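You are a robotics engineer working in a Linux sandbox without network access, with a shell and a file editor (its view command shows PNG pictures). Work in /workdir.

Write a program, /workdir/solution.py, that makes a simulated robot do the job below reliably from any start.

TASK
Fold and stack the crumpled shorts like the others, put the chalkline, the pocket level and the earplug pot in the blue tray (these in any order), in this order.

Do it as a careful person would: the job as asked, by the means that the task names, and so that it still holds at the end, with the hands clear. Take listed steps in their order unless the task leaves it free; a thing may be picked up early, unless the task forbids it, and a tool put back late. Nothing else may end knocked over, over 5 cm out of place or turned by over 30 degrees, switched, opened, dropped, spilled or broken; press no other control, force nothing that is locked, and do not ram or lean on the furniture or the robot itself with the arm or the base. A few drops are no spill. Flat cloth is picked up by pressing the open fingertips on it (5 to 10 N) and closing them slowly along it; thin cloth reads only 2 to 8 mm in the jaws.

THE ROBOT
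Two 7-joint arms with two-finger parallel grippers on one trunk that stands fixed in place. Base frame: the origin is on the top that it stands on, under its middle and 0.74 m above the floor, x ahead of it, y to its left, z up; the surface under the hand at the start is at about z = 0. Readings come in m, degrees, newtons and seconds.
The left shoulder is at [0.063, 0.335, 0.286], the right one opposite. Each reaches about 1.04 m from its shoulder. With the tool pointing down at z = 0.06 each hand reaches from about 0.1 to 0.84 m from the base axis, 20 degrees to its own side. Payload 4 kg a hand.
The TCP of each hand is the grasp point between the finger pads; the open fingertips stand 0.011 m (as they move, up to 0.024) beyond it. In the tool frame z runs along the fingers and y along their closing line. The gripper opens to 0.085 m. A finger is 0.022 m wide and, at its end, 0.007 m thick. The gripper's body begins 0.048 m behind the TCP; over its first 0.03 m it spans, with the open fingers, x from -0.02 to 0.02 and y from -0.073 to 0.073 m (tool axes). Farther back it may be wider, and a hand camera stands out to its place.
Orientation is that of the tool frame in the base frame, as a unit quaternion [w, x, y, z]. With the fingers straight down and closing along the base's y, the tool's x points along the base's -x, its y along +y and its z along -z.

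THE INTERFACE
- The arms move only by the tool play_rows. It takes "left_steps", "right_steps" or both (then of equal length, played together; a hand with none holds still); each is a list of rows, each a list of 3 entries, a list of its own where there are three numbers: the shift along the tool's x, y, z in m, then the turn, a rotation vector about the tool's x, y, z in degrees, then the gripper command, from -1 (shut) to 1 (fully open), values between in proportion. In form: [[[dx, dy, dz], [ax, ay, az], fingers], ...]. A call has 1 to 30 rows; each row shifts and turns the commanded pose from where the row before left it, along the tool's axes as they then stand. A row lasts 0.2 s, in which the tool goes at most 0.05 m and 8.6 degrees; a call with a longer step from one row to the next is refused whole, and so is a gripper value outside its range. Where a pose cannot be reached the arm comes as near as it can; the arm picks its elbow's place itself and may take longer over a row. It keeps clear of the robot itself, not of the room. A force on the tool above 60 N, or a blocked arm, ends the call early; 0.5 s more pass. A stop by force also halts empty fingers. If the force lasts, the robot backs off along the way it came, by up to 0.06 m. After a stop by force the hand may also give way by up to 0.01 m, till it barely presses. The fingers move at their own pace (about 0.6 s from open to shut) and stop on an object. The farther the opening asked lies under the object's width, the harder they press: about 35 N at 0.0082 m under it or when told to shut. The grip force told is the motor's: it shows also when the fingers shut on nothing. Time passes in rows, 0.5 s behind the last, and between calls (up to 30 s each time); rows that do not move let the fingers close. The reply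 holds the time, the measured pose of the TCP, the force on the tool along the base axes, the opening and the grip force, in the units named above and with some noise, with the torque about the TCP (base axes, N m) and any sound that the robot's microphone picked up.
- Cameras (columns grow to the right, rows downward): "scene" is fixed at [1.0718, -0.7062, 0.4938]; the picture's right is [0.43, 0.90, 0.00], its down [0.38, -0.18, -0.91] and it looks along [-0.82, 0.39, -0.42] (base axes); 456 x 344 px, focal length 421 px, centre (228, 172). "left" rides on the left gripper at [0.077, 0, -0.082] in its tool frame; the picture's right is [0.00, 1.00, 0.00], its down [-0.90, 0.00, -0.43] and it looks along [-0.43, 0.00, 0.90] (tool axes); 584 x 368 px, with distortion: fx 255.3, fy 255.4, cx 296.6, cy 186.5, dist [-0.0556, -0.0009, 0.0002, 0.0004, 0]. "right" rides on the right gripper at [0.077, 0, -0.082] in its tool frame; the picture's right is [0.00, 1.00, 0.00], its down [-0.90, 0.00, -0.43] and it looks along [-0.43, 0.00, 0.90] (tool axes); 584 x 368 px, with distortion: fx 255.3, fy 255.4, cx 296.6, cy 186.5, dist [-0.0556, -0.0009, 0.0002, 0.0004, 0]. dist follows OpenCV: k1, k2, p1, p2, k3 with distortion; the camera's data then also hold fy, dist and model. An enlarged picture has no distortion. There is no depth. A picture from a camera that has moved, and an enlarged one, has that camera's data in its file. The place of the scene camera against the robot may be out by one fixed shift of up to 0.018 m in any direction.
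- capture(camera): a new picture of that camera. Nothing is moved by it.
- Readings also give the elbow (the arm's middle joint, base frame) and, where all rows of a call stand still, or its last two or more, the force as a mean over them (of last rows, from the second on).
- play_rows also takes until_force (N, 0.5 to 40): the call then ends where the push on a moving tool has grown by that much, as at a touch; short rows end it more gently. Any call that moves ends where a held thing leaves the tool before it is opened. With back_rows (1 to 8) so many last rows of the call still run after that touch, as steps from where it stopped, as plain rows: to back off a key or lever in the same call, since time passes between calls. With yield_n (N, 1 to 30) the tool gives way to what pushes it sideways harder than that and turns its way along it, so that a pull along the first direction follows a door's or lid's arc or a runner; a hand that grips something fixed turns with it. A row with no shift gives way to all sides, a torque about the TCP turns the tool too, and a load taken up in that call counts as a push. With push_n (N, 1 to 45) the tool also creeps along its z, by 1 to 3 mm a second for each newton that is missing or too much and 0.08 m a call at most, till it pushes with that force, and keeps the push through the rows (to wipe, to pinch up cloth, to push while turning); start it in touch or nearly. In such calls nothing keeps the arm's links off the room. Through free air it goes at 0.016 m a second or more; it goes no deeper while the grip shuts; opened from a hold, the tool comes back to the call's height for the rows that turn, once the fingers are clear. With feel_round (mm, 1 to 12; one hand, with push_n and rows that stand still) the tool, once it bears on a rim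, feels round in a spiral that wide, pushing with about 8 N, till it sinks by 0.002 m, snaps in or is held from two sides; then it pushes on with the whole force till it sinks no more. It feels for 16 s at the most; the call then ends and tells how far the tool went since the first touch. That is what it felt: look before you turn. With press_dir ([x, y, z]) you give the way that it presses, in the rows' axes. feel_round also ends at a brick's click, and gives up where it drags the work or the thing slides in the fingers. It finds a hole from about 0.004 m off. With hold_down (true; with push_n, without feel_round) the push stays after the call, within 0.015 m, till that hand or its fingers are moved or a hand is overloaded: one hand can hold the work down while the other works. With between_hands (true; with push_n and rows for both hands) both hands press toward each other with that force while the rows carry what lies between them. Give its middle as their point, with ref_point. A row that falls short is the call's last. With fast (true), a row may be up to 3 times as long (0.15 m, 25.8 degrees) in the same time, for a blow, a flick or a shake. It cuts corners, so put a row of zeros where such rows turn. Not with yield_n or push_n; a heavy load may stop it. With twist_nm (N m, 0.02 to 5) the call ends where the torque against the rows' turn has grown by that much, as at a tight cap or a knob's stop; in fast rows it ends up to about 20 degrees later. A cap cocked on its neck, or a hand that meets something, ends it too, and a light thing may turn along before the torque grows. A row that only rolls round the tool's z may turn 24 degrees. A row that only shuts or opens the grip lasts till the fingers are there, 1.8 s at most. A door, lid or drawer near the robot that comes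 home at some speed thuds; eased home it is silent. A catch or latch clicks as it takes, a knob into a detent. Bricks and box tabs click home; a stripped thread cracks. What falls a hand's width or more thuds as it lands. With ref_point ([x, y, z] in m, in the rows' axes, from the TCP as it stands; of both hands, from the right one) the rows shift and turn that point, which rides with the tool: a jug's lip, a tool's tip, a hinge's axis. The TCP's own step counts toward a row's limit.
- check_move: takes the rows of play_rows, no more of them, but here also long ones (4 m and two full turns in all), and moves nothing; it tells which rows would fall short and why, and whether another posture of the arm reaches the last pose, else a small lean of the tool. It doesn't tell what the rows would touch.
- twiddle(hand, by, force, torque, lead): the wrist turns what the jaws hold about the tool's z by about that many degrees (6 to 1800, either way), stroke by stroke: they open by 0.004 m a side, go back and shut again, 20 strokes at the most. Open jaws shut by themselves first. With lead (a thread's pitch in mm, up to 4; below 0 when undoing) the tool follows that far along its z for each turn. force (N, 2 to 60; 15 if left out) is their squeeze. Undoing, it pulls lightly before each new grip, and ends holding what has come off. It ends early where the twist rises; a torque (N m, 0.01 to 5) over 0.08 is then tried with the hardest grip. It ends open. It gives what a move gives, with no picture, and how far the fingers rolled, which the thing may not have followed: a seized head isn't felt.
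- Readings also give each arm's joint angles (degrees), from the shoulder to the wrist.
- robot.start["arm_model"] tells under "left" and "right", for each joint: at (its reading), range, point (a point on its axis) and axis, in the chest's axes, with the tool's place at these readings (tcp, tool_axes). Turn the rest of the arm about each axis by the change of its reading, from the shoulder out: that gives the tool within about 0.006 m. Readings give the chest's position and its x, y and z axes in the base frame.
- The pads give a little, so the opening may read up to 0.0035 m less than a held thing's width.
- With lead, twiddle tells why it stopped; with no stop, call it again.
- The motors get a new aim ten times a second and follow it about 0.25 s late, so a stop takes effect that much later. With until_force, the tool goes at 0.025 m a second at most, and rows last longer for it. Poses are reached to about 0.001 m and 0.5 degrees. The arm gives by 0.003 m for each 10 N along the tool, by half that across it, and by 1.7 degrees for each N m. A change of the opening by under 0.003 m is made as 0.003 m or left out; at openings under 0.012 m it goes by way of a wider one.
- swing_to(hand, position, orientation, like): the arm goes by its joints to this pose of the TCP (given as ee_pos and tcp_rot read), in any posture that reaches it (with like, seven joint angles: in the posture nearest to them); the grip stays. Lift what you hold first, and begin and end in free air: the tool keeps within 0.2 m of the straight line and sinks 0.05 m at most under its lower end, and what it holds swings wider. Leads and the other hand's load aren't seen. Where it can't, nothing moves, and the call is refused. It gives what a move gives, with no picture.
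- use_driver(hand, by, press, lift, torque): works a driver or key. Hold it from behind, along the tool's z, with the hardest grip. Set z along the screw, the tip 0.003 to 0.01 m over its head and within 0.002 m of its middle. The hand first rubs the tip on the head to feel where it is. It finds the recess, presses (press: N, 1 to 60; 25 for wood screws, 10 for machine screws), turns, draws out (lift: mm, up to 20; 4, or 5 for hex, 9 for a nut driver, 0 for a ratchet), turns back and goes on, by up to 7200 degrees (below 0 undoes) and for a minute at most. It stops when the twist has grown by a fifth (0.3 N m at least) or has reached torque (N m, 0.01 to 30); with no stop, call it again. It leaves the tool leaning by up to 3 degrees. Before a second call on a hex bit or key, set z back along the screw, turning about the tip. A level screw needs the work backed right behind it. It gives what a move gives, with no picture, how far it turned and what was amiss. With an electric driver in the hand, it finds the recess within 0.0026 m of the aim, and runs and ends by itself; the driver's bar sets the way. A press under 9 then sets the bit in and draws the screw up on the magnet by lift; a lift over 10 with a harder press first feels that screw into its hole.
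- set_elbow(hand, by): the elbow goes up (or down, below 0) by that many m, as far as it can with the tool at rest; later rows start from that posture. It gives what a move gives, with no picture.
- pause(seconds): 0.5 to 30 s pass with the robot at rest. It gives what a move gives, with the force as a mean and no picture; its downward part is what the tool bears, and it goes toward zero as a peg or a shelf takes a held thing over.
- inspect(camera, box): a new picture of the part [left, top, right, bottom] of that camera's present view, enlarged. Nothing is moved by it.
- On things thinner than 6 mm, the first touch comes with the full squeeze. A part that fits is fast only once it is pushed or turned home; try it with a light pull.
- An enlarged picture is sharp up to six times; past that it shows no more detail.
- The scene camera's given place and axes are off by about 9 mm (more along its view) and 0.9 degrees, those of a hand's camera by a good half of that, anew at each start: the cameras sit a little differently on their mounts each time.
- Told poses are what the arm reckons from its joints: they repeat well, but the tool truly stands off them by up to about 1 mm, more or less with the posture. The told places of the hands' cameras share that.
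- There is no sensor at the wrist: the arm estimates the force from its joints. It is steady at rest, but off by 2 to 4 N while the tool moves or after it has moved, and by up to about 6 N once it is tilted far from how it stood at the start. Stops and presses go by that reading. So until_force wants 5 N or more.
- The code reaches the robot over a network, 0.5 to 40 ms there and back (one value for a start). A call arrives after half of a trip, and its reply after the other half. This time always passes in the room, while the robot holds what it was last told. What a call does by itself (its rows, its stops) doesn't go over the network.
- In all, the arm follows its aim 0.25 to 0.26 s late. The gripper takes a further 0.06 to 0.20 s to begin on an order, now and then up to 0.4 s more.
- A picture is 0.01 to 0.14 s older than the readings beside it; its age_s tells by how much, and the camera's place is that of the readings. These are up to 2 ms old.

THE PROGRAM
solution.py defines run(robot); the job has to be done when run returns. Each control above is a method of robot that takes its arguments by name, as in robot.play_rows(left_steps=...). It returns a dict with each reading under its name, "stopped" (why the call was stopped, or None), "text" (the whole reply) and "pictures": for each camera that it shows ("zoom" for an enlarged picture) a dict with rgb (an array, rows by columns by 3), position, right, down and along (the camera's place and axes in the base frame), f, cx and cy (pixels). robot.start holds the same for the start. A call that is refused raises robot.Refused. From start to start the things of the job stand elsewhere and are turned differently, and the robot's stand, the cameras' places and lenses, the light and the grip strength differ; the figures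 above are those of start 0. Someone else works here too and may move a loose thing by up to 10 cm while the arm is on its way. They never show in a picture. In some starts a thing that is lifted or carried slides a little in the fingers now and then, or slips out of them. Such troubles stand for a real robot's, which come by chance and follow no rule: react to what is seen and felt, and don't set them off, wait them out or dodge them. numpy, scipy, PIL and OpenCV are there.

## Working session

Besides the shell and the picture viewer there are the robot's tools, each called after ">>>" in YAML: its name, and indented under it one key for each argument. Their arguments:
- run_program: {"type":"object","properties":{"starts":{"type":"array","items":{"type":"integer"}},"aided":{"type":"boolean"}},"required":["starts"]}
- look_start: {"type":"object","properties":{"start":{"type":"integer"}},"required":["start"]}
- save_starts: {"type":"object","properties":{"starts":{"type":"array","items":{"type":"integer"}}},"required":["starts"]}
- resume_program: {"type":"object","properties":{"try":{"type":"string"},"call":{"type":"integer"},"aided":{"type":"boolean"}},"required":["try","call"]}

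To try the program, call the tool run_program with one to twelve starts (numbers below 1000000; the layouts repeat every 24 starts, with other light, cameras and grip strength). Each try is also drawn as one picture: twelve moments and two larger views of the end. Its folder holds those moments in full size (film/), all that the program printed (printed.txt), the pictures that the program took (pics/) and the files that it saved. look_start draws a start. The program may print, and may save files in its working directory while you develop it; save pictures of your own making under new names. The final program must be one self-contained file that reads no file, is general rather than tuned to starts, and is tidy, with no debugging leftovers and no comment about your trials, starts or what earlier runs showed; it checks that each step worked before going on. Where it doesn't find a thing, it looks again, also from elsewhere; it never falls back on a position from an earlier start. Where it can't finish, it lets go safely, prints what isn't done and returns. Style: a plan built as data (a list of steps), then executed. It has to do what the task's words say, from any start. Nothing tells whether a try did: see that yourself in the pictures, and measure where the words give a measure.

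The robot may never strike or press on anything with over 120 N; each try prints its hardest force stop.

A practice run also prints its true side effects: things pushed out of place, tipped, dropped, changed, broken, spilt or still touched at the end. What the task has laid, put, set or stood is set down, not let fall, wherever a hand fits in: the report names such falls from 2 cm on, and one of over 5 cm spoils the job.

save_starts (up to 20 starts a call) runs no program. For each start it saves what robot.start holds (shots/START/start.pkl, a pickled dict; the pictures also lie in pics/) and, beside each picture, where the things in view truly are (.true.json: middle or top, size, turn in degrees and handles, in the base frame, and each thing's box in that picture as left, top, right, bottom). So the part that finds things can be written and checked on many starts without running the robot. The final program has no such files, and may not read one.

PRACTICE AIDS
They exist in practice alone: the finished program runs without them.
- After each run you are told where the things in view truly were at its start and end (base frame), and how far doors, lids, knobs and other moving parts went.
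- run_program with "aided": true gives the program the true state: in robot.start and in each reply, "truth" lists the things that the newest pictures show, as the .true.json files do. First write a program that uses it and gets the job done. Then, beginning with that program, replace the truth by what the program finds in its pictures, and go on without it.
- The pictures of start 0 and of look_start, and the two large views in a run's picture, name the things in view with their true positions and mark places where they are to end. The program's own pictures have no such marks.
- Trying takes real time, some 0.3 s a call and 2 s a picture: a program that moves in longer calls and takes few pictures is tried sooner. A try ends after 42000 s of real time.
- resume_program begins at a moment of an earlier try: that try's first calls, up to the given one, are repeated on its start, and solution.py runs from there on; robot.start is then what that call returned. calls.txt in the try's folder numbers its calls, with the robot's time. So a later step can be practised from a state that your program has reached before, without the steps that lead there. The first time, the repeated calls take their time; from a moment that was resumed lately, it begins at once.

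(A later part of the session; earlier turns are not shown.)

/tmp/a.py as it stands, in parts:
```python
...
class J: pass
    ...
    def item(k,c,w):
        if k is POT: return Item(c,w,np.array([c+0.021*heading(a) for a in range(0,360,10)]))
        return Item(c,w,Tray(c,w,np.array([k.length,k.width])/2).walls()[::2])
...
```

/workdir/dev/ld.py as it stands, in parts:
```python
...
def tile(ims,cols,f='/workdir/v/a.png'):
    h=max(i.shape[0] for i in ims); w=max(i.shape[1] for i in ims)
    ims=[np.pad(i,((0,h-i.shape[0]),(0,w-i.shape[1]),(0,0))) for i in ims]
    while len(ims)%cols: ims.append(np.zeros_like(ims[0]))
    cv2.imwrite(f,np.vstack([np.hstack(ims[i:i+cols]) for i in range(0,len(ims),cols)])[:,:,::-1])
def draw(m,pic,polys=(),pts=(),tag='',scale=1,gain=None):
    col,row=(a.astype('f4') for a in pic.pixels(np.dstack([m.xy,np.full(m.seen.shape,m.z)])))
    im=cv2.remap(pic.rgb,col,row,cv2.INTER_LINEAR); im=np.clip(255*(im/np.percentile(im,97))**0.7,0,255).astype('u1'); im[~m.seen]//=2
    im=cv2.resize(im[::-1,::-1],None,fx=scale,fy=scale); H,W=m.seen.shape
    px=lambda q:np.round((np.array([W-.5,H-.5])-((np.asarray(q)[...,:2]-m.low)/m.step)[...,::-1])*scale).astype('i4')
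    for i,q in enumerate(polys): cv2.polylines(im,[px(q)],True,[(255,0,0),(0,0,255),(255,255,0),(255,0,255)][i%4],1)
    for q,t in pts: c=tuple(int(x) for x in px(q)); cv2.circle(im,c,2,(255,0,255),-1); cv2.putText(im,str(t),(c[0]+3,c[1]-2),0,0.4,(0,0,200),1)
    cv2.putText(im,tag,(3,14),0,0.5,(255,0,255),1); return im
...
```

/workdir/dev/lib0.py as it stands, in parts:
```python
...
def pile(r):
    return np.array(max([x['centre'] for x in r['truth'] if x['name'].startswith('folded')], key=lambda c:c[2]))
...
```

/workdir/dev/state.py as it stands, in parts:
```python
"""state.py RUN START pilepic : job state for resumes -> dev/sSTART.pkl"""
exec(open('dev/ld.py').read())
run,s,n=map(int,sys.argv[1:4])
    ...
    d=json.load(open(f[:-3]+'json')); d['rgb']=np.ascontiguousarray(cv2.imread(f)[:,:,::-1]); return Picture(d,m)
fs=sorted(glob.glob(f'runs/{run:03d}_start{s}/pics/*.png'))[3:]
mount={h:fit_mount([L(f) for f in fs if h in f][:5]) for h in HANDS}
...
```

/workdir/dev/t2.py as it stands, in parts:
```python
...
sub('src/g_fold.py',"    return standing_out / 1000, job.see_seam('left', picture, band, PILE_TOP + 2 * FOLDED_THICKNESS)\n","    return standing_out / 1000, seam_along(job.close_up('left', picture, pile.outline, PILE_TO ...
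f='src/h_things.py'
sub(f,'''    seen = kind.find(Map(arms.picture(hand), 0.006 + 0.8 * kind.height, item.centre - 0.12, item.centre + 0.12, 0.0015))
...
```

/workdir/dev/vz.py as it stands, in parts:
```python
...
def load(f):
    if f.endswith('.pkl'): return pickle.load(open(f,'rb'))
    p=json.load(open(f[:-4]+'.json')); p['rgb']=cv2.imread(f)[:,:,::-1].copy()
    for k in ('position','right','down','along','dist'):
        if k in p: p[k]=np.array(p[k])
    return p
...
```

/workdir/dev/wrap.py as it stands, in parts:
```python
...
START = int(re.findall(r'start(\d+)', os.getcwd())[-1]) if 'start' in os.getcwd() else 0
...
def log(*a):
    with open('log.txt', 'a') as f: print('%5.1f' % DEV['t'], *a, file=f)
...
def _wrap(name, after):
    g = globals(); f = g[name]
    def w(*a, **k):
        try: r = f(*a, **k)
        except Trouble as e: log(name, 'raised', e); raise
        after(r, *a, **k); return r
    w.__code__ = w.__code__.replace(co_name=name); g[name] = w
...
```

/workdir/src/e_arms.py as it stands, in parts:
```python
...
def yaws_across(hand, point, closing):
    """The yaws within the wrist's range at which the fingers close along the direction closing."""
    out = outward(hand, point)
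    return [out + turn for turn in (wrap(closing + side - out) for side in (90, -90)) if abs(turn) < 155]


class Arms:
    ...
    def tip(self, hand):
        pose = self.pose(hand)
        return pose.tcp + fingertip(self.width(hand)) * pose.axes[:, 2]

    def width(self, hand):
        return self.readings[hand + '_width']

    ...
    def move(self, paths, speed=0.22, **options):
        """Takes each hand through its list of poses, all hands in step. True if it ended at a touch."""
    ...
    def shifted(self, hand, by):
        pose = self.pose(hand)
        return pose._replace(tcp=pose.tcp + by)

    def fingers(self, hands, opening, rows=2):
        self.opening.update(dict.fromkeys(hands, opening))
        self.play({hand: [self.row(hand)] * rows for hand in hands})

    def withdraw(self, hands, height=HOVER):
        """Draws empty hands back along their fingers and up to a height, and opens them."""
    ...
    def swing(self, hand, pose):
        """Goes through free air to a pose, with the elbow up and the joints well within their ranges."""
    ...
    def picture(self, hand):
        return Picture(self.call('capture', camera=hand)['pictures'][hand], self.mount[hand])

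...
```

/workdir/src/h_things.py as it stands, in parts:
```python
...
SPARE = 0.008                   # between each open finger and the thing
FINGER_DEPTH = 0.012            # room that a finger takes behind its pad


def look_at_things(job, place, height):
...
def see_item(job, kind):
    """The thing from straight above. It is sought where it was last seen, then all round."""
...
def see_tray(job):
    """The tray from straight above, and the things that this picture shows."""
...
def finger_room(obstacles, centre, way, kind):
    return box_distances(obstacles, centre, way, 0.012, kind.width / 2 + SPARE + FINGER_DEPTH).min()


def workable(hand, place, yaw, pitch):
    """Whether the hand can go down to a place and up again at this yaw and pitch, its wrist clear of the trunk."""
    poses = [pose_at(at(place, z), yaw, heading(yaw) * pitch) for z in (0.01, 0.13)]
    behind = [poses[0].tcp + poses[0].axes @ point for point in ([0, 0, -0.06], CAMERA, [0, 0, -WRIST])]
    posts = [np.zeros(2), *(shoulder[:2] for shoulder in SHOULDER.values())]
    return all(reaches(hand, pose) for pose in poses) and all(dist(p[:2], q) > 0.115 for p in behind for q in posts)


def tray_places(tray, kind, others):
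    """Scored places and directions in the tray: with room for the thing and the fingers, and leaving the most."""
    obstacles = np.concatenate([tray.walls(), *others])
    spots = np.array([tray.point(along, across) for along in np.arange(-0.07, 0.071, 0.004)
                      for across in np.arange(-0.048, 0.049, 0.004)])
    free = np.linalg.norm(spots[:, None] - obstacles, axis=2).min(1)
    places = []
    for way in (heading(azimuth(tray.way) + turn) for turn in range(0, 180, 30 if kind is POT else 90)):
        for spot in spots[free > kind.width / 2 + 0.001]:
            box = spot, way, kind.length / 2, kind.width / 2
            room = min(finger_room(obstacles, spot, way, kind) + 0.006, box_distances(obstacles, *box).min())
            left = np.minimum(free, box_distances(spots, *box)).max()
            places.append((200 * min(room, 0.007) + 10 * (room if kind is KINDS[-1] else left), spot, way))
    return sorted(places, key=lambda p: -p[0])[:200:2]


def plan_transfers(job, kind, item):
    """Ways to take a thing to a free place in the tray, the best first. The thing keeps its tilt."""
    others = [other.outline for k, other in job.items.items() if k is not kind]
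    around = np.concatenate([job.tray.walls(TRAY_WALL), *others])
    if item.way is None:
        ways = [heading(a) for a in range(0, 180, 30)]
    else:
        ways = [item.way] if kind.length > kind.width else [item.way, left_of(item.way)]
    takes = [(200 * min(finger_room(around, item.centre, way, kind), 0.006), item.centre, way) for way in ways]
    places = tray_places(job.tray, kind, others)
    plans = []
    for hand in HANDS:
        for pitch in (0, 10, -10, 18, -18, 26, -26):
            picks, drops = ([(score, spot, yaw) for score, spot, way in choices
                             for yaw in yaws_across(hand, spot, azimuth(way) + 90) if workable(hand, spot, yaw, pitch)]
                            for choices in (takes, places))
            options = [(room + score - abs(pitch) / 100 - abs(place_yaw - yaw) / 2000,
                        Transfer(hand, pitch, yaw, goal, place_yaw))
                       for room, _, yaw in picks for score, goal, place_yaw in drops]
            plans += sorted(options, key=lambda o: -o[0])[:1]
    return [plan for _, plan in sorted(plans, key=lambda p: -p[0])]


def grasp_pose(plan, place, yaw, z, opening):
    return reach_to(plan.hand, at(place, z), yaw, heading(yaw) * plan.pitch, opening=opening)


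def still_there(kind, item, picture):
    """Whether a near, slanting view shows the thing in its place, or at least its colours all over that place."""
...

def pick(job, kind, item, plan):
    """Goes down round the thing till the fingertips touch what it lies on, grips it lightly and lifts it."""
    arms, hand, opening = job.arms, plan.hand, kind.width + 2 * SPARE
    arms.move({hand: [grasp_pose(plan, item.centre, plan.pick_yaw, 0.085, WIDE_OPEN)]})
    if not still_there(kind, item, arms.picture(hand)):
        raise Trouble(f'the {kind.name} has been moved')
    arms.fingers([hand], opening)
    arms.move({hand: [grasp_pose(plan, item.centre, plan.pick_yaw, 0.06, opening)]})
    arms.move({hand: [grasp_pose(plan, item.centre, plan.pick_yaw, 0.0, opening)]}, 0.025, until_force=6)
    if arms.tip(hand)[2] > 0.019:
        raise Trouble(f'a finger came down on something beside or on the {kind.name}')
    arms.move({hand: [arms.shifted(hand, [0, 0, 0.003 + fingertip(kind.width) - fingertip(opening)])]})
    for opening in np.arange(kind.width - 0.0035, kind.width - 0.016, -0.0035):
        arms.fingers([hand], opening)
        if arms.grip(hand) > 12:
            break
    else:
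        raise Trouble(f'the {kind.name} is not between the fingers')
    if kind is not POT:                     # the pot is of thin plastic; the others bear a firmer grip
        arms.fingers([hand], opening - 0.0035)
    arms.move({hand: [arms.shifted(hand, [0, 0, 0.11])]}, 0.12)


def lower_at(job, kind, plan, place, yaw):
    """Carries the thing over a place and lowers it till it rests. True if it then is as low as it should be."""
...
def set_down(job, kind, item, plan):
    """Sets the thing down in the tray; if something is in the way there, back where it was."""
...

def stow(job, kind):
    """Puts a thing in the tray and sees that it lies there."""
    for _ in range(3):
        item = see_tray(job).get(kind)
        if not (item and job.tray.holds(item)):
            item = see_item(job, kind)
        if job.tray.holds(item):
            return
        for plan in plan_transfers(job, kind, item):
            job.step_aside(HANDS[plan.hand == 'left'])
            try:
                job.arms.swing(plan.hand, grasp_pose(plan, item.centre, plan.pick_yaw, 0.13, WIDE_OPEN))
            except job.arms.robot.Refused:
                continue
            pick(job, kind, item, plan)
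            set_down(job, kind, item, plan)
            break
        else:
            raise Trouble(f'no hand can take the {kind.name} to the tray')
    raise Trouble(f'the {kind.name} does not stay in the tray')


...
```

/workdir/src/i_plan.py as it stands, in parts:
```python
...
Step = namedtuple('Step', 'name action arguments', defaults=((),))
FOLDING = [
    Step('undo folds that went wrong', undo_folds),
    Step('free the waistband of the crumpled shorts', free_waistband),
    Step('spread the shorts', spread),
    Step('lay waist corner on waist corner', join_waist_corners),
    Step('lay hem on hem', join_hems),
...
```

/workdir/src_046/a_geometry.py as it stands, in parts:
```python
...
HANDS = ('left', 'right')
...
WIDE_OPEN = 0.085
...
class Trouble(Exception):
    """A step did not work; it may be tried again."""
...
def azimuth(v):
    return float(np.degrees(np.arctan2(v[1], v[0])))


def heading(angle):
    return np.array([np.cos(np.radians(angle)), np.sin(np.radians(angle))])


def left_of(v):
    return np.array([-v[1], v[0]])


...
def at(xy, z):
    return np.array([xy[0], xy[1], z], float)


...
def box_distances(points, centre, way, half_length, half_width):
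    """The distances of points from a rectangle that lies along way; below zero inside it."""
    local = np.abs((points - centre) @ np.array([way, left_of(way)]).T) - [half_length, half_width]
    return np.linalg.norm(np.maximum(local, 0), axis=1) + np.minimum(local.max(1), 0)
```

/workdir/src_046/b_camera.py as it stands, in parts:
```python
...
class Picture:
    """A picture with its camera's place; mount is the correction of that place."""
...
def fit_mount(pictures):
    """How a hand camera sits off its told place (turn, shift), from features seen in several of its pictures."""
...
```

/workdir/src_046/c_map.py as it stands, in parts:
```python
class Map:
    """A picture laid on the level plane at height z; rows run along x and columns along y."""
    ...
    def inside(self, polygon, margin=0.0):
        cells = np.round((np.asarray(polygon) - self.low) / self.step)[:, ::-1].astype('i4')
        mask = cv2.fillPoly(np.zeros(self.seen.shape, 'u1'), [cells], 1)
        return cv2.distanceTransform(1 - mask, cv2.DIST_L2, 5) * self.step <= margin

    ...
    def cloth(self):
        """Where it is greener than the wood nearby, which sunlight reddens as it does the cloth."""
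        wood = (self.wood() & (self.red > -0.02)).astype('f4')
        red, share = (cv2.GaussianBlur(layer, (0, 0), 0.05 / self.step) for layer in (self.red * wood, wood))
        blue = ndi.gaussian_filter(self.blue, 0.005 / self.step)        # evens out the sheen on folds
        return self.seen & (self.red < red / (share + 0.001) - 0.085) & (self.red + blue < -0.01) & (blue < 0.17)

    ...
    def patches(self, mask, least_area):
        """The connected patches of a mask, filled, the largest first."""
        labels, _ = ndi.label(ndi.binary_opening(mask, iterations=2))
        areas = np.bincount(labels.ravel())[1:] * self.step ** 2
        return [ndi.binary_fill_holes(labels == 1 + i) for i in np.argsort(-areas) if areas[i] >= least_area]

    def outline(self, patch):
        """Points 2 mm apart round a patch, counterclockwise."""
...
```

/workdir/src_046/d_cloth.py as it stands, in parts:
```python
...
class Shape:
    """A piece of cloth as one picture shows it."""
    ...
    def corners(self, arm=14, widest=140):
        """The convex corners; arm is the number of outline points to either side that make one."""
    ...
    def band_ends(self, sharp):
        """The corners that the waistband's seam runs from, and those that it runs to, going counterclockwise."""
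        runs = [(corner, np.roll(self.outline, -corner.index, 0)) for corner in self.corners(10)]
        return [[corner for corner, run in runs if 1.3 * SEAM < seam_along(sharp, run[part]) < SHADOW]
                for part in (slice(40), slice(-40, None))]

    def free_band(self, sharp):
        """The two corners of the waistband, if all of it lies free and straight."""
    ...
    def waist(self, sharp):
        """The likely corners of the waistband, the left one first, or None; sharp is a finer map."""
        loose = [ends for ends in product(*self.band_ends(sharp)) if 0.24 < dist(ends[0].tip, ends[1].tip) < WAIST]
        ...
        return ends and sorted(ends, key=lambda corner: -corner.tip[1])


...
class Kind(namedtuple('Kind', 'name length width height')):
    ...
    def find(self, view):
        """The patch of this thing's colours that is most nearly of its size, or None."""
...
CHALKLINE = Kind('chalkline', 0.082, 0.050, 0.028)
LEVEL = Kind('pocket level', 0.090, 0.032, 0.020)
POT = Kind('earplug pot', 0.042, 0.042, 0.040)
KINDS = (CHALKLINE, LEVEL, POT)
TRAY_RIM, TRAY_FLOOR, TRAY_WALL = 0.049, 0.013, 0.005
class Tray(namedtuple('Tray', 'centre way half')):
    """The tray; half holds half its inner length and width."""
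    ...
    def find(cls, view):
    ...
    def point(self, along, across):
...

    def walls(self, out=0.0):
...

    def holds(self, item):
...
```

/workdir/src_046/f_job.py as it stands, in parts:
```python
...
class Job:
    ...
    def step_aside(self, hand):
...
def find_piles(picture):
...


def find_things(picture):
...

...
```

```bash
cd /workdir && cat dev/c_things.py; python3 - <<'EOF'
exec(open('dev/ld.py').read())
def L(f,m=np.zeros(6)):
    d=json.load(open(f[:-3]+'json')); d['rgb']=np.ascontiguousarray(cv2.imread(f)[:,:,::-1]); return Picture(d,m)
S=pickle.load(open('dev/s114.pkl','rb')); m=S['mount']['left']
last=None
for n in (127,129,132,139,141,144):
    p=L(f'runs/046_start114/pics/{n}_left.png',m)
    if p.eye[2]>0.3:
        f=find_things(p); last=f.get(CHALKLINE); t=Tray.find(Map(p,TRAY_RIM,[-0.1,-0.3],[0.7,0.5]))
        print(n,p.eye,{k.name:i.centre for k,i in f.items()},t and (t.centre,t.half))
        if t and last: print('  room', finger_room(t.walls(TRAY_WALL),last.centre,last.way,CHALKLINE),[finger_room(i.outline,last.centre,last.way,CHALKLINE) for k,i in f.items() if k is not CHALKLINE])
    else:
        view=Map(p,0.006+0.8*CHALKLINE.height,last.centre-0.12,last.centre+0.12,0.0015); s=CHALKLINE.find(view)
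        print(n,p.eye,s and s.centre,still_there(CHALKLINE,last,p))
print('ordinary rooms (tray, things) per kind, first tray view')
for run,ss in ((38,range(84,96)),(39,range(96,107)),(46,[108,109,110,112,113,115,116,117,118])):
    for s in ss:
        fs=sorted(glob.glob(f'runs/{run:03d}_start{s}/pics/*.png'))[3:]; z=[i for i,f in enumerate(fs) if 'zoom' in f][-1]
        h='left' if 'left' in fs[z+1] else 'right'; mt=fit_mount([L(f) for f in fs if h in f][:5]); p=L(fs[z+1],mt)
        f=find_things(p); t=Tray.find(Map(p,TRAY_RIM,p.eye[:2]-0.4,p.eye[:2]+0.4)); out=[]
        for k,i in f.items():
            if k is POT: continue
            out.append((k.name[:5],round(1000*finger_room(t.walls(TRAY_WALL),i.centre,i.way,k)),round(1000*min([finger_room(o.outline,i.centre,i.way,k) for q,o in f.items() if q is not k] or [1]))))
        print(s,out)
EOF
```

```text
def configure():
    global PLAN
    PLAN = [s for s in PLAN if s not in FOLDING]
127 [0.273 0.119 0.43 ] {'chalkline': array([ 0.211, -0.007]), 'pocket level': array([ 0.192, -0.108]), 'earplug pot': array([ 0.321, -0.058])} (array([0.269, 0.124]), array([0.091, 0.072]))
  room 0.012610228140325025 [np.float64(0.007956271219160769), np.float64(0.07705992143158266)]
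129 [ 0.21  -0.007  0.431] {'chalkline': array([ 0.214, -0.007]), 'pocket level': array([ 0.194, -0.11 ]), 'earplug pot': array([ 0.33 , -0.054])} (array([0.27 , 0.121]), array([0.092, 0.074]))
  room 0.007609228918167508 [np.float64(0.011866254453360677), np.float64(0.07496070513052477)]
132 [ 0.292 -0.005  0.188] [ 0.238 -0.003] False
139 [0.268 0.124 0.431] {'chalkline': array([0.307, 0.001]), 'pocket level': array([ 0.192, -0.109]), 'earplug pot': array([ 0.322, -0.058])} (array([0.269, 0.124]), array([0.091, 0.072]))
  room -0.0035640784084780344 [np.float64(0.07843273867514548), np.float64(-0.009478326956342438)]
141 [0.306 0.    0.431] {'chalkline': array([0.308, 0.004]), 'earplug pot': array([ 0.324, -0.053])} None
144 [0.387 0.004 0.188] [0.306 0.005] True
ordinary rooms (tray, things) per kind, first tray view
84 [('chalk', 51, 25), ('pocke', 127, 42)]
85 [('chalk', 136, 92)]
86 [('pocke', 155, 1000)]
87 [('chalk', 11, 38), ('pocke', 141, 59)]
88 [('chalk', 12, -3), ('pocke', 117, 34)]
89 [('chalk', 2, 38), ('pocke', 118, 38)]
90 [('chalk', 12, 5), ('pocke', 137, 52)]
91 [('chalk', 11, 44)]
92 [('chalk', 11, 50), ('pocke', 136, 50)]
93 [('chalk', 14, 45), ('pocke', 160, 50)]
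94 [('chalk', 42, 10), ('pocke', 109, 17)]
95 [('chalk', 69, 18), ('pocke', 136, 25)]
96 [('chalk', 124, 2), ('pocke', 113, 55)]
97 [('chalk', 13, 41), ('pocke', 131, 19)]
98 [('chalk', 13, 33), ('pocke', 133, 41)]
99 [('chalk', 20, 35), ('pocke', 143, 82)]
100 [('chalk', 11, 24), ('pocke', 157, 70)]
101 [('chalk', 8, 67)]
102 [('chalk', 13, 10), ('pocke', 96, 26)]
103 [('chalk', 54, 41), ('pocke', 136, 28)]
104 [('chalk', 23, 74), ('pocke', 138, 24)]
105 [('chalk', 11, 12), ('pocke', 100, 15)]
106 [('chalk', 12, 11), ('pocke', 133, 48)]
108 [('chalk', 50, 25), ('pocke', 128, 42)]
109 [('chalk', 136, 93)]
110 [('pocke', 154, 1000)]
112 [('chalk', 12, 0), ('pocke', 118, 34)]
113 [('chalk', 0, 40), ('pocke', 119, 39)]
115 [('chalk', 11, 44)]
116 [('chalk', 10, 49), ('pocke', 135, 50)]
117 [('chalk', 12, 44), ('pocke', 159, 49)]
118 [('chalk', 43, 12), ('pocke', 112, 18)]
```

```bash
cd /workdir && python3 - <<'EOF'
p='src/h_things.py'; s=open(p).read()
s=s.replace('''FINGER_DEPTH = 0.012            # room that a finger takes behind its pad
''','''FINGER_DEPTH = 0.012            # room that a finger takes behind its pad
HEMMED_IN = -0.005              # finger room below which a fingertip would land on what is beside the thing
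''')
s=s.replace('''def workable(hand, place, yaw, pitch):''','''def surroundings(job, kind):
    """Points on the outlines of all that stands round a thing."""
    others = [other.outline for k, other in job.items.items() if k is not kind]
    return np.concatenate([job.tray.walls(TRAY_WALL), job.pile.outline, *others])


def way_out(job, kind, item):
    """The shortest free shift that gives the fingers room beside a long thing that is hemmed in, else None."""
    around = surroundings(job, kind)

    def gap(shift):
        return box_distances(around, item.centre + shift, item.way, kind.length / 2, kind.width / 2).min()

    if kind is POT or finger_room(around, item.centre, item.way, kind) > HEMMED_IN:
        return None
    for length in (0.025, 0.04, 0.055, 0.07):
        shifts = [length * heading(angle) for angle in range(0, 360, 10)]
        free = [s for s in shifts if all(gap(s * share) > min(gap(0) - 0.001, 0.004) for share in (0.25, 0.5, 0.75, 1))]
        rooms = [finger_room(around, item.centre + shift, item.way, kind) for shift in free]
        if max(rooms, default=0) > 0.004:
            return free[np.argmax(rooms)]
    return None


def workable(hand, place, yaw, pitch):''')
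s=s.replace('''    around = np.concatenate([job.tray.walls(TRAY_WALL), *others])
''','''    around = surroundings(job, kind)
''')
s=s.replace('''def pick(job, kind, item, plan):
    """Goes down round the thing till the fingertips touch what it lies on, grips it lightly and lifts it."""
    arms, hand, opening = job.arms, plan.hand, kind.width + 2 * SPARE
    arms.move({hand: [grasp_pose(plan, item.centre, plan.pick_yaw, 0.085, WIDE_OPEN)]})
    if not still_there(kind, item, arms.picture(hand)):
        raise Trouble(f'the {kind.name} has been moved')
    arms.fingers([hand], opening)
    arms.move({hand: [grasp_pose(plan, item.centre, plan.pick_yaw, 0.06, opening)]})
    arms.move({hand: [grasp_pose(plan, item.centre, plan.pick_yaw, 0.0, opening)]}, 0.025, until_force=6)
''','''def touch_down(job, kind, item, plan, opening):
    """Makes sure that the thing is still in its place, and goes down there till the fingertips touch."""
    arms, hand = job.arms, plan.hand
    arms.move({hand: [grasp_pose(plan, item.centre, plan.pick_yaw, 0.085, WIDE_OPEN)]})
    if not still_there(kind, item, arms.picture(hand)):
        raise Trouble(f'the {kind.name} has been moved')
    arms.fingers([hand], opening)
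    arms.move({hand: [grasp_pose(plan, item.centre, plan.pick_yaw, 0.06, opening)]})
    arms.move({hand: [grasp_pose(plan, item.centre, plan.pick_yaw, 0.0, opening)]}, 0.025, until_force=6)


def draw_clear(job, kind, item, plan, shift):
    """Sets both fingertips on top of the thing and slides it by a shift."""
    arms, hand = job.arms, plan.hand
    touch_down(job, kind, item, plan, kind.width - 0.02)
    if arms.tip(hand)[2] < kind.height - 0.005:
        raise Trouble(f'the {kind.name} is not under the fingers')
    arms.move({hand: [arms.shifted(hand, at(shift, 0))]}, 0.03, push_n=6)
    arms.withdraw([hand])


def pick(job, kind, item, plan):
    """Goes down round the thing till the fingertips touch what it lies on, grips it lightly and lifts it."""
    arms, hand, opening = job.arms, plan.hand, kind.width + 2 * SPARE
    touch_down(job, kind, item, plan, opening)
''')
s=s.replace('''            pick(job, kind, item, plan)
            set_down(job, kind, item, plan)
            break
''','''            if (shift := way_out(job, kind, item)) is not None:
                draw_clear(job, kind, item, plan, shift)
            else:
                pick(job, kind, item, plan)
                set_down(job, kind, item, plan)
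            break
''')
s=s.replace('''    """Puts a thing in the tray and sees that it lies there."""
    for _ in range(3):''','''    """Puts a thing in the tray and sees that it lies there."""
    for _ in range(4):''')
open(p,'w').write(s)
EOF
cat > dev/c10.py <<'EOF'
def configure():
    global PLAN
    PLAN = [s for s in PLAN if s not in FOLDING]
    _wrap('way_out', lambda r, job, kind, item: log('way out', kind.name, item.centre, r))
    _wrap('draw_clear', lambda r, job, kind, item, plan, s: log('drawn', plan[:3]))
    def beside_wall(job, kind, gap):
        """puts the thing along the tray's outer wall"""
        see_tray(job); item = see_item(job, kind); tray = job.tray
        side = -np.sign(left_of(tray.way)[1])
        plan = plan_transfers(job, kind, item)[0]
        spots = [tray.point(a, side * (tray.half[1] + TRAY_WALL + gap + kind.width / 2)) for a in np.arange(-0.05, 0.051, 0.01)]
        others = np.concatenate([o.outline for k, o in job.items.items() if k is not kind])
        goal = max(spots, key=lambda s: box_distances(others, s, tray.way, kind.length / 2, kind.width / 2 + 0.02).min())
        yaw = min(yaws_across(plan.hand, goal, azimuth(tray.way) + 90), key=lambda y: abs(y - plan.pick_yaw))
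        job.step_aside(HANDS[plan.hand == 'left'])
        job.arms.swing(plan.hand, grasp_pose(plan, item.centre, plan.pick_yaw, 0.13, WIDE_OPEN))
        pick(job, kind, item, plan)
        far = goal + side * left_of(tray.way) * 0.025
        lower_at(job, kind, plan, far, yaw)
        arms, hand = job.arms, plan.hand
        arms.fingers([hand], min(arms.width(hand) + 0.012, WIDE_OPEN)); arms.move({hand: [arms.shifted(hand, [0, 0, 0.09])]}, 0.12); arms.withdraw([hand])
        job.items[kind] = item._replace(centre=far); item = see_item(job, kind)
        plan = plan_transfers(job, kind, item)[0]
        job.step_aside(HANDS[plan.hand == 'left'])
        job.arms.swing(plan.hand, grasp_pose(plan, item.centre, plan.pick_yaw, 0.13, WIDE_OPEN))
        draw_clear(job, kind, item, plan, goal - item.centre)
        log('wanted', goal, 'is at', see_item(job, kind).centre)
    F = {1: (CHALKLINE, 0.005), 14: (CHALKLINE, 0.008), 13: (LEVEL, 0.005), 12: (LEVEL, 0.002)}
    if START in F:
        PLAN.insert(1, Step('force', beside_wall, F[START]))
        if F[START][0] is LEVEL: PLAN[2], PLAN[3] = PLAN[3], PLAN[2]
EOF
dev/build.sh dev/c10.py
```

```text
1525 solution.py
```

>>> run_program:
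  starts: [114,1,14,13,12]

```text
start 114: the program ran to its end; ended at 228 s after 101 calls; force stops 0; side effects: none; picture: runs/048_start114/film.png
truly, at the start (base frame, m): green work shorts middle [0.516, -0.754, 0.033], its own corners (two of the hem, then the upper outer ends) [[0.563, -0.778, 0.001], [0.593, -0.663, 0.001], [0.493, -0.618, 0.003], [0.423, -0.753, 0.003]], the middle of its top edge [0.523, -0.675, 0.001], 18% lying open; chalkline middle [0.212, -0.005, 0.023], turned 2.0 degrees; blue tray top [0.265, 0.127, 0.013], turned -4.0 degrees; pocket level middle [0.192, -0.108, 0.019], turned 70.0 degrees; earplug pot middle [0.321, -0.047, 0.029], turned -4.0 degrees; folded green shorts middle [0.544, 0.093, 0.024], turned 91.0 degrees; folded green shorts middle [0.563, 0.108, 0.008], turned 89.0 degrees; pocket job board middle [0.259, 0.042, 0.005], turned -4.0 degrees; blue tray middle [0.265, 0.127, 0.029], turned -4.0 degrees
truly, at the end (base frame, m): green work shorts middle [0.516, -0.754, 0.033], its own corners (two of the hem, then the upper outer ends) [[0.563, -0.778, 0.001], [0.593, -0.663, 0.001], [0.493, -0.618, 0.003], [0.423, -0.753, 0.003]], the middle of its top edge [0.523, -0.675, 0.001], 18% lying open; chalkline middle [0.225, 0.107, 0.027], turned 86.0 degrees; blue tray top [0.265, 0.127, 0.013], turned -4.0 degrees; pocket level middle [0.302, 0.089, 0.023], turned -5.0 degrees; earplug pot middle [0.305, 0.151, 0.033], turned -10.0 degrees

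start 1: the program ran to its end; ended at 314 s after 141 calls; force stops 0; side effects: none; picture: runs/048_start1/film.png
truly, at the start (base frame, m): green work shorts middle [0.576, -0.66, 0.033], its own corners (two of the hem, then the upper outer ends) [[0.624, -0.681, 0.001], [0.649, -0.566, 0.001], [0.548, -0.525, 0.003], [0.484, -0.663, 0.003]], the middle of its top edge [0.58, -0.58, 0.001], 18% lying open; chalkline middle [0.164, 0.099, 0.023], turned 167.0 degrees; blue tray top [0.269, 0.237, 0.013], turned 1.0 degrees; pocket level middle [0.277, 0.002, 0.019], turned 71.0 degrees; earplug pot middle [0.201, -0.002, 0.029], turned -107.0 degrees; folded green shorts middle [0.544, 0.194, 0.024], turned 91.0 degrees; folded green shorts middle [0.563, 0.208, 0.008], turned 89.0 degrees
truly, at the end (base frame, m): green work shorts middle [0.576, -0.66, 0.033], its own corners (two of the hem, then the upper outer ends) [[0.624, -0.681, 0.001], [0.649, -0.566, 0.001], [0.548, -0.525, 0.003], [0.484, -0.663, 0.003]], the middle of its top edge [0.58, -0.58, 0.001], 18% lying open; chalkline middle [0.228, 0.25, 0.027], turned -90.0 degrees; blue tray top [0.269, 0.236, 0.013], turned 1.0 degrees; pocket level middle [0.305, 0.201, 0.023], turned 0.0 degrees; earplug pot middle [0.308, 0.263, 0.033], turned -107.0 degrees; blue tray middle [0.269, 0.236, 0.029], turned 1.0 degrees

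start 14: the program ran to its end; ended at 395 s after 171 calls; force stops 0; side effects: none; picture: runs/048_start14/film.png
truly, at the start (base frame, m): green work shorts middle [0.558, -0.558, 0.033], its own corners (two of the hem, then the upper outer ends) [[0.603, -0.586, 0.001], [0.643, -0.475, 0.001], [0.548, -0.421, 0.003], [0.466, -0.549, 0.003]], the middle of its top edge [0.572, -0.48, 0.001], 18% lying open; chalkline middle [0.165, 0.125, 0.023], turned -58.0 degrees; blue tray top [0.27, 0.369, 0.013], turned 2.0 degrees; pocket level middle [0.308, 0.116, 0.019], turned -100.0 degrees; earplug pot middle [0.12, 0.201, 0.02], turned 96.0 degrees; folded green shorts middle [0.544, 0.294, 0.024], turned 91.0 degrees; folded green shorts middle [0.563, 0.308, 0.008], turned 89.0 degrees; pocket job board middle [0.272, 0.284, 0.005], turned 2.0 degrees; blue tray middle [0.27, 0.369, 0.029], turned 2.0 degrees
truly, at the end (base frame, m): green work shorts middle [0.558, -0.558, 0.033], its own corners (two of the hem, then the upper outer ends) [[0.603, -0.586, 0.001], [0.643, -0.475, 0.001], [0.548, -0.421, 0.003], [0.466, -0.549, 0.003]], the middle of its top edge [0.572, -0.48, 0.001], 18% lying open; chalkline middle [0.313, 0.348, 0.027], turned -88.0 degrees; blue tray top [0.27, 0.369, 0.013], turned 2.0 degrees; pocket level middle [0.235, 0.335, 0.023], turned -178.0 degrees; earplug pot middle [0.231, 0.396, 0.034], turned 32.0 degrees; blue tray middle [0.27, 0.369, 0.029], turned 2.0 degrees; folded green shorts middle [0.544, 0.294, 0.024], turned 91.0 degrees; folded green shorts middle [0.563, 0.308, 0.008], turned 89.0 degrees; pocket job board middle [0.272, 0.284, 0.005], turned 2.0 degrees

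start 13: the program ran to its end; ended at 308 s after 141 calls; force stops 0; side effects: none; picture: runs/048_start13/film.png
truly, at the start (base frame, m): green work shorts middle [0.559, -0.54, 0.033], its own corners (two of the hem, then the upper outer ends) [[0.612, -0.546, 0.001], [0.599, -0.428, 0.001], [0.49, -0.422, 0.003], [0.473, -0.572, 0.003]], the middle of its top edge [0.538, -0.464, 0.001], 18% lying open; chalkline middle [0.305, 0.106, 0.023], turned 63.0 degrees; blue tray top [0.28, 0.345, 0.013], turned 0.0 degrees; pocket level middle [0.162, 0.129, 0.018], turned -153.0 degrees; earplug pot middle [0.331, 0.233, 0.029], turned 4.0 degrees; pocket job board middle [0.28, 0.26, 0.005], turned 0.0 degrees; blue tray middle [0.28, 0.345, 0.029], turned 0.0 degrees; folded green shorts middle [0.544, 0.294, 0.024], turned 91.0 degrees; folded green shorts middle [0.563, 0.308, 0.008], turned 89.0 degrees
truly, at the end (base frame, m): green work shorts middle [0.559, -0.54, 0.033], its own corners (two of the hem, then the upper outer ends) [[0.612, -0.546, 0.001], [0.599, -0.428, 0.001], [0.49, -0.422, 0.003], [0.473, -0.572, 0.003]], the middle of its top edge [0.538, -0.464, 0.001], 18% lying open; chalkline middle [0.32, 0.325, 0.027], turned 91.0 degrees; blue tray top [0.28, 0.345, 0.013], turned 0.0 degrees; pocket level middle [0.226, 0.324, 0.023], turned -87.0 degrees; earplug pot middle [0.28, 0.382, 0.033], turned 5.0 degrees; blue tray middle [0.28, 0.345, 0.029], turned 0.0 degrees; folded green shorts middle [0.544, 0.294, 0.024], turned 91.0 degrees; folded green shorts middle [0.563, 0.308, 0.008], turned 89.0 degrees; pocket job board middle [0.28, 0.26, 0.005], turned 0.0 degrees

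start 12: the program ran to its end; ended at 349 s after 161 calls; force stops 0; side effects: none; picture: runs/048_start12/film.png
truly, at the start (base frame, m): green work shorts middle [0.519, -0.532, 0.033], its own corners (two of the hem, then the upper outer ends) [[0.569, -0.547, 0.001], [0.577, -0.429, 0.001], [0.471, -0.403, 0.003], [0.428, -0.548, 0.003]], the middle of its top edge [0.511, -0.453, 0.001], 18% lying open; chalkline middle [0.163, 0.228, 0.023], turned -96.0 degrees; blue tray top [0.245, 0.376, 0.013], turned 1.0 degrees; pocket level middle [0.237, 0.145, 0.019], turned 103.0 degrees; earplug pot middle [0.317, 0.207, 0.029], turned 1.0 degrees; folded green shorts middle [0.531, 0.21, 0.024], turned 91.0 degrees; folded green shorts middle [0.55, 0.225, 0.008], turned 89.0 degrees; pocket job board middle [0.247, 0.291, 0.005], turned 1.0 degrees; blue tray middle [0.245, 0.376, 0.029], turned 1.0 degrees
truly, at the end (base frame, m): green work shorts middle [0.519, -0.532, 0.033], its own corners (two of the hem, then the upper outer ends) [[0.569, -0.547, 0.001], [0.577, -0.429, 0.001], [0.471, -0.403, 0.003], [0.428, -0.548, 0.003]], the middle of its top edge [0.511, -0.453, 0.001], 18% lying open; chalkline middle [0.284, 0.357, 0.027], turned -89.0 degrees; blue tray top [0.245, 0.378, 0.013], turned 1.0 degrees; pocket level middle [0.192, 0.393, 0.023], turned -89.0 degrees; earplug pot middle [0.236, 0.406, 0.033], turned 3.0 degrees; blue tray middle [0.245, 0.378, 0.029], turned 1.0 degrees; pocket job board middle [0.247, 0.291, 0.005], turned 1.0 degrees
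```

```bash
cd /workdir; for s in 114 1 14 13 12; do echo "=== $s"; grep -v "lowered\|picked\|pile" runs/048_start$s/log.txt | cut -c1-200; done
```

```text
=== 114
  0.0 == look over the table #0
 82.6 == put the chalkline in the blue tray #26
 89.6 way out chalkline [ 0.214 -0.007] None
116.8 == put the pocket level in the blue tray #49
143.0 way out pocket level [ 0.194 -0.108] None
176.4 == put the earplug pot in the blue tray #74
189.7 way out earplug pot [ 0.324 -0.048] None
221.2 == see that all three lie in the tray #98
222.1 == take the hands clear #100
227.8 end, real 734 s
=== 1
  0.0 == look over the table #0
 80.7 == force #26
152.8 drawn ('right', 0, 0.4115994130610545)
164.7 wanted [0.22  0.129] is at [0.219 0.113]
164.7 == put the chalkline in the blue tray #64
182.5 way out chalkline [0.22  0.113] None
214.9 == put the pocket level in the blue tray #89
229.1 way out pocket level [ 0.279 -0.001] None
261.6 == put the earplug pot in the blue tray #114
277.5 way out earplug pot [ 0.202 -0.003] None
309.0 == see that all three lie in the tray #138
309.8 == take the hands clear #140
314.4 end, real 1048 s
=== 14
  0.0 == look over the table #0
 71.1 == force #26
152.3 drawn ('right', 10, 181.64916205469274)
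163.4 wanted [0.234 0.257] is at [0.237 0.234]
163.4 == put the chalkline in the blue tray #66
186.6 way out chalkline [0.237 0.234] None
218.0 == put the pocket level in the blue tray #91
235.9 way out pocket level [0.308 0.117] None
249.5 right hand row 10 (row 10: the arm would meet the other arm; short by 0.01 m and 3.0 degrees) [94.0, 61.3, 47.1, 45.8, -31.9, 79.2, -57.6]
261.1 right hand row 1 (row 1: the arm would meet the other arm; short by 0.043 m and 0.0 degrees) [64.6, 71.4, -67.2, 39.7, 71.0, 92.1, -98.4]
261.1 !! Trouble the right arm fell short
263.3 right hand row 1 (row 1: the arm would meet the other arm; short by 0.042 m and 0.0 degrees) [64.6, 71.4, -67.1, 39.7, 71.0, 92.1, -98.4]
264.6 == put the pocket level in the blue tray #115
274.6 == put the earplug pot in the blue tray #118
299.5 way out earplug pot [0.12  0.203] None
310.8 right hand row 2 (row 2: the arm would meet the other arm; short by 0.016 m and 6.0 degrees) [89.6, 40.1, 2.4, 81.9, 10.1, 55.4, -78.7]
310.8 lower_at raised the right arm fell short
310.8 !! Trouble the right arm fell short
322.9 == put the earplug pot in the blue tray #138
351.9 REFUSED swing_to it found no way there; nothing moved [0.13 0.22 0.14]
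351.9 REFUSED swing_to it found no way there; nothing moved [0.13 0.22 0.14]
357.7 way out earplug pot [0.136 0.223] None
391.1 == see that all three lie in the tray #166
392.0 == take the hands clear #168
394.9 end, real 1308 s
=== 13
  0.0 == look over the table #0
 71.0 == force #26
147.8 drawn ('right', 0, 1.1167326204795245)
159.1 wanted [0.229 0.246] is at [0.231 0.22 ]
159.1 == put the pocket level in the blue tray #64
180.7 way out pocket level [0.231 0.22 ] None
212.3 == put the chalkline in the blue tray #89
229.9 way out chalkline [0.304 0.103] None
260.6 == put the earplug pot in the blue tray #114
274.3 way out earplug pot [0.329 0.232] None
303.8 == see that all three lie in the tray #138
304.6 == take the hands clear #140
307.5 end, real 997 s
=== 12
  0.0 == look over the table #0
 71.6 == force #26
108.7 STOP play_rows stopped in row 5 (right hand): the held thing left the tool; the commanded pose is now the
108.7 pick raised stopped in row 5 (right hand): the held thing left the tool; the commanded pose is now the measured one
108.7 !! Trouble stopped in row 5 (right hand): the held thing left the tool; the commanded pose is now the measured one
113.8 == force #47
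195.8 drawn ('right', 10, 1.5357712900495528)
206.0 wanted [0.255 0.283] is at [0.254 0.258]
206.0 == put the pocket level in the blue tray #86
228.2 way out pocket level [0.255 0.259] None
260.3 == put the chalkline in the blue tray #111
281.8 way out chalkline [0.162 0.23 ] None
312.5 == put the earplug pot in the blue tray #136
322.0 way out earplug pot [0.315 0.208] None
344.9 == see that all three lie in the tray #158
345.8 == take the hands clear #160
348.9 end, real 1132 s
```

```bash
cd /workdir; cp src_046/h_things.py src/h_things.py && python3 - <<'EOF'
p='src/h_things.py'; s=open(p).read()
s=s.replace('''FINGER_DEPTH = 0.012            # room that a finger takes behind its pad
''','''FINGER_DEPTH = 0.012            # room that a finger takes behind its pad
HEMMED_IN = -0.004              # finger room below which a fingertip may land on what is beside the thing
''')
s=s.replace('''def workable(hand, place, yaw, pitch):''','''def grip_ways(kind, item):
    """The directions across which the fingers can close on a thing."""
    if item.way is None:
        return [heading(angle) for angle in range(0, 180, 30)]
    return [item.way] if kind.length > kind.width else [item.way, left_of(item.way)]


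def outside_tray(job, but):
    """The kinds, but for one, that have not been seen in the tray."""
    return [kind for kind in KINDS if kind is not but and not (kind in job.items and job.tray.holds(job.items[kind]))]


def in_the_way(job, kind, item):
    """Another thing, still to be put away, that leaves the fingers no room beside this one; or None."""
    for other in set(outside_tray(job, kind)) & set(job.items):
        if max(finger_room(job.items[other].outline, item.centre, way, kind)
               for way in grip_ways(kind, item)) < HEMMED_IN:
            return other
    return None


def workable(hand, place, yaw, pitch):''')
s=s.replace('''def tray_places(tray, kind, others):
    """Scored places and directions in the tray: with room for the thing and the fingers, and leaving the most."""''','''def tray_places(tray, kind, others, last):
    """Scored places and directions in the tray: with room for thing and fingers, and leaving the most for the next."""''')
s=s.replace("(room if kind is KINDS[-1] else left)","(room if last else left)")
s=s.replace('''    around = np.concatenate([job.tray.walls(TRAY_WALL), *others])
    if item.way is None:
        ways = [heading(a) for a in range(0, 180, 30)]
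    else:
        ways = [item.way] if kind.length > kind.width else [item.way, left_of(item.way)]
    takes = [(200 * min(finger_room(around, item.centre, way, kind), 0.006), item.centre, way) for way in ways]
    places = tray_places(job.tray, kind, others)
''','''    around = np.concatenate([job.tray.walls(TRAY_WALL), job.pile.outline, *others])
    takes = [(200 * min(finger_room(around, item.centre, way, kind), 0.006), item.centre, way)
             for way in grip_ways(kind, item)]
    places = tray_places(job.tray, kind, others, last=not outside_tray(job, kind))
''')
s=s.replace('''def stow(job, kind):
    """Puts a thing in the tray and sees that it lies there."""
    for _ in range(3):''','''def stow(job, kind, may_wait=True):
    """Puts a thing in the tray and sees that it lies there. A neighbour that is in the fingers' way goes first."""
    for _ in range(4):''')
s=s.replace('''            return
        for plan in plan_transfers(job, kind, item):''','''            return
        if may_wait and (neighbour := in_the_way(job, kind, item)):
            stow(job, neighbour, may_wait=False)
            continue
        for plan in plan_transfers(job, kind, item):''')
open(p,'w').write(s)
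EOF
python3 - <<'EOF'
import itertools
exec(open('/workdir/dev/ld.py').read())
def box(spot,way,k):
    if k is POT: return np.array([spot+0.021*heading(a) for a in range(0,360,6)])
    c=[spot+way*a*k.length/2+left_of(way)*b*k.width/2 for a,b in ((1,1),(-1,1),(-1,-1),(1,-1),(1,1))]
    return np.concatenate([np.linspace(a,b,30) for a,b in zip(c,c[1:])])
for half in ([0.091,0.072],[0.089,0.070],[0.093,0.074]):
  tray=Tray(np.zeros(2),heading(0),np.array(half))
  for order in itertools.permutations(KINDS):
    worst=[]
    for pickn in (0,3,10):
        others=[]; rooms=[]
        for i,k in enumerate(order):
            _,spot,way=tray_places(tray,k,others,i==2)[pickn]; ob=np.concatenate([tray.walls(),*others])
            rooms.append(min(finger_room(ob,spot,way,k)+0.006,box_distances(ob,spot,way,k.length/2,k.width/2).min())); others.append(box(spot,way,k))
        worst.append(round(1000*min(rooms),1))
    print(half,[k.name[:5] for k in order],worst)
EOF
for r in runs/038_* runs/039_* runs/046_*; do f=$(ls $r/pics/*.png | xargs -n1 basename | awk '/zoom/{s=""} !/zoom/{s=s substr($0,5,1)} END{print s}'); echo -n "${r#runs/}:$f "; done
```

```text
[0.091, 0.072] ['chalk', 'pocke', 'earpl'] [np.float64(7.0), np.float64(8.0), np.float64(3.0)]
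[0.091, 0.072] ['chalk', 'earpl', 'pocke'] [np.float64(7.0), np.float64(6.0), np.float64(2.0)]
[0.091, 0.072] ['pocke', 'chalk', 'earpl'] [np.float64(7.0), np.float64(7.0), np.float64(7.0)]
[0.091, 0.072] ['pocke', 'earpl', 'chalk'] [np.float64(7.0), np.float64(7.0), np.float64(6.0)]
[0.091, 0.072] ['earpl', 'chalk', 'pocke'] [np.float64(7.0), np.float64(3.0), np.float64(-0.2)]
[0.091, 0.072] ['earpl', 'pocke', 'chalk'] [np.float64(8.0), np.float64(5.0), np.float64(1.0)]
[0.089, 0.07] ['chalk', 'pocke', 'earpl'] [np.float64(4.0), np.float64(3.0), np.float64(1.0)]
[0.089, 0.07] ['chalk', 'earpl', 'pocke'] [np.float64(6.0), np.float64(6.0), np.float64(2.0)]
[0.089, 0.07] ['pocke', 'chalk', 'earpl'] [np.float64(7.0), np.float64(7.0), np.float64(6.0)]
[0.089, 0.07] ['pocke', 'earpl', 'chalk'] [np.float64(7.0), np.float64(3.0), np.float64(2.0)]
[0.089, 0.07] ['earpl', 'chalk', 'pocke'] [np.float64(6.0), np.float64(4.0), np.float64(-1.0)]
[0.089, 0.07] ['earpl', 'pocke', 'chalk'] [np.float64(7.0), np.float64(3.1), np.float64(1.0)]
[0.093, 0.074] ['chalk', 'pocke', 'earpl'] [np.float64(8.0), np.float64(8.0), np.float64(8.0)]
[0.093, 0.074] ['chalk', 'earpl', 'pocke'] [np.float64(8.0), np.float64(8.0), np.float64(5.0)]
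[0.093, 0.074] ['pocke', 'chalk', 'earpl'] [np.float64(7.0), np.float64(7.0), np.float64(7.0)]
[0.093, 0.074] ['pocke', 'earpl', 'chalk'] [np.float64(7.0), np.float64(7.0), np.float64(6.0)]
[0.093, 0.074] ['earpl', 'chalk', 'pocke'] [np.float64(7.0), np.float64(8.0), np.float64(2.0)]
[0.093, 0.074] ['earpl', 'pocke', 'chalk'] [np.float64(7.0), np.float64(7.0), np.float64(3.0)]
038_start84:lllrlllrlllrll 038_start85:llrlllrlllrll 038_start86:lllrlllllllrll 038_start87:lllrlllllllrll 038_start88:lllrlllrlllrll 038_start89:llrlllrlllrll 038_start90:llrllrlllllll 038_start91:llrlllrlllrll 038_start92:llrlllllllrll 038_start93:llrllrrlllrll 038_start94:lrlllrlllrlll 038_start95:llrlllrlllrll 039_start100:lrlllrlllrlll 039_start101:lllrllllllllll 039_start102:llrlllrllllll 039_start103:llrlllrlllrll 039_start104:lllllllllrrlllrll 039_start105:lllllllllrllllrll 039_start106:llrlllrlllrllrll 039_start91:llrlllrlllrll 039_start96:llrlllrllllrll 039_start97:llrlllrlllrll 039_start98:llrlllllllrll 039_start99:llrllrlllllll 046_start107:lrrrlr 046_start108:lllrlllrlllrll 046_start109:llrlllrllllll 046_start110:lllrlllllllllrll 046_start111:lllrlllllllrll 046_start112:lllrlllllllrll 046_start113:llrlllrllrlllrll 046_start114:lllllllll 046_start115:llrlllrlllrll 046_start116:llrlllllllrll 046_start117:llrllrllllrll 046_start118:lrlllrlllrlll 
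```

```bash
cd /workdir && python3 - <<'EOF'
p='src/h_things.py'; s=open(p).read()
old=s[s.index("    for other in set(outside_tray"):s.index("def workable")]
s=s.replace(old,'''    for other in filter(job.items.get, outside_tray(job, kind)):
        rooms = [finger_room(job.items[other].outline, item.centre, way, kind) for way in grip_ways(kind, item)]
        if max(rooms) < HEMMED_IN:
            return other
    return None


''')
open(p,'w').write(s)
EOF
cat > dev/wz.py <<'EOF'
"""wz.py RUN START : what see_waist made of each overhead view with a zoom -> v/a.png"""
exec(open('dev/ld.py').read())
run,s,first,n=map(int,sys.argv[1:5])
def L(f,m=np.zeros(6)):
    d=json.load(open(f[:-3]+'json')); d['rgb']=np.ascontiguousarray(cv2.imread(f)[:,:,::-1]); return Picture(d,m)
fs=sorted(glob.glob(f'runs/{run:03d}_start{s}/pics/*.png'))[3:]
mt={h:fit_mount([L(f) for f in fs if h in f][:5]) for h in HANDS}
pile=find_piles(L([f for f in fs if 'left' in f][5],mt['left']))[0]; c=pile.outline.mean(0); ims=[]
for i,f in enumerate(fs):
    if 'zoom' not in f or 'right' not in fs[i-1]: continue
    if len(ims)>=first+n: break
    if len(ims)<first: ims.append(None); continue
    p=L(fs[i-1],mt['right']); view=Map(p,0.006,c+[-0.5,-1.1],c+[0.4,0.1]); cloth=view.cloth()&~view.inside(pile.outline,0.008)
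    sh=Shape(view,view.patches(cloth,0.02)[0]); z=L(f,mt['right']); sharp=Map(z,0.006,sh.outline.min(0),sh.outline.max(0),0.001)
    a,b=sh.band_ends(sharp); fb=sh.free_band(sharp); w=sh.waist(sharp)
    print(os.path.basename(f),'starts',[x.tip for x in a],'ends',[x.tip for x in b],'free',bool(fb),'waist',w and [x.tip for x in w])
    m=Map(z,0.006,sh.middle-[0.27,0.33],sh.middle+[0.27,0.33],0.00165)
    ims.append(draw(m,z,[],[(x.tip,'s') for x in a]+[(x.tip,'  e') for x in b]+[(x.tip,'     W') for x in w or []]+[(x.tip,'') for x in sh.corners(10)],os.path.basename(f)[:-4],1))
tile(ims[first:],4)
EOF
python3 dev/wz.py 46 111 1 12
```

```text
063_zoom.png starts [array([ 0.575, -0.064])] ends [array([ 0.372, -0.31 ]), array([0.493, 0.067])] free False waist [array([ 0.575, -0.064]), array([ 0.372, -0.31 ])]
079_zoom.png starts [array([ 0.609, -0.044])] ends [array([0.509, 0.075])] free False waist None
095_zoom.png starts [array([0.485, 0.088])] ends [array([ 0.321, -0.174])] free False waist [array([0.485, 0.088]), array([ 0.321, -0.174])]
123_zoom.png starts [] ends [array([ 0.24 , -0.334])] free False waist None
139_zoom.png starts [array([ 0.588, -0.023])] ends [] free False waist None
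153_zoom.png starts [] ends [] free False waist None
168_zoom.png starts [] ends [] free False waist None
183_zoom.png starts [array([ 0.471, -0.573])] ends [array([ 0.652, -0.441])] free False waist None
197_zoom.png starts [array([0.499, 0.069])] ends [] free False waist None
211_zoom.png starts [] ends [] free False waist None
226_zoom.png starts [array([ 0.603, -0.471])] ends [] free False waist None
240_zoom.png starts [array([ 0.609, -0.034]), array([0.412, 0.028])] ends [array([0.536, 0.118])] free False waist None
```

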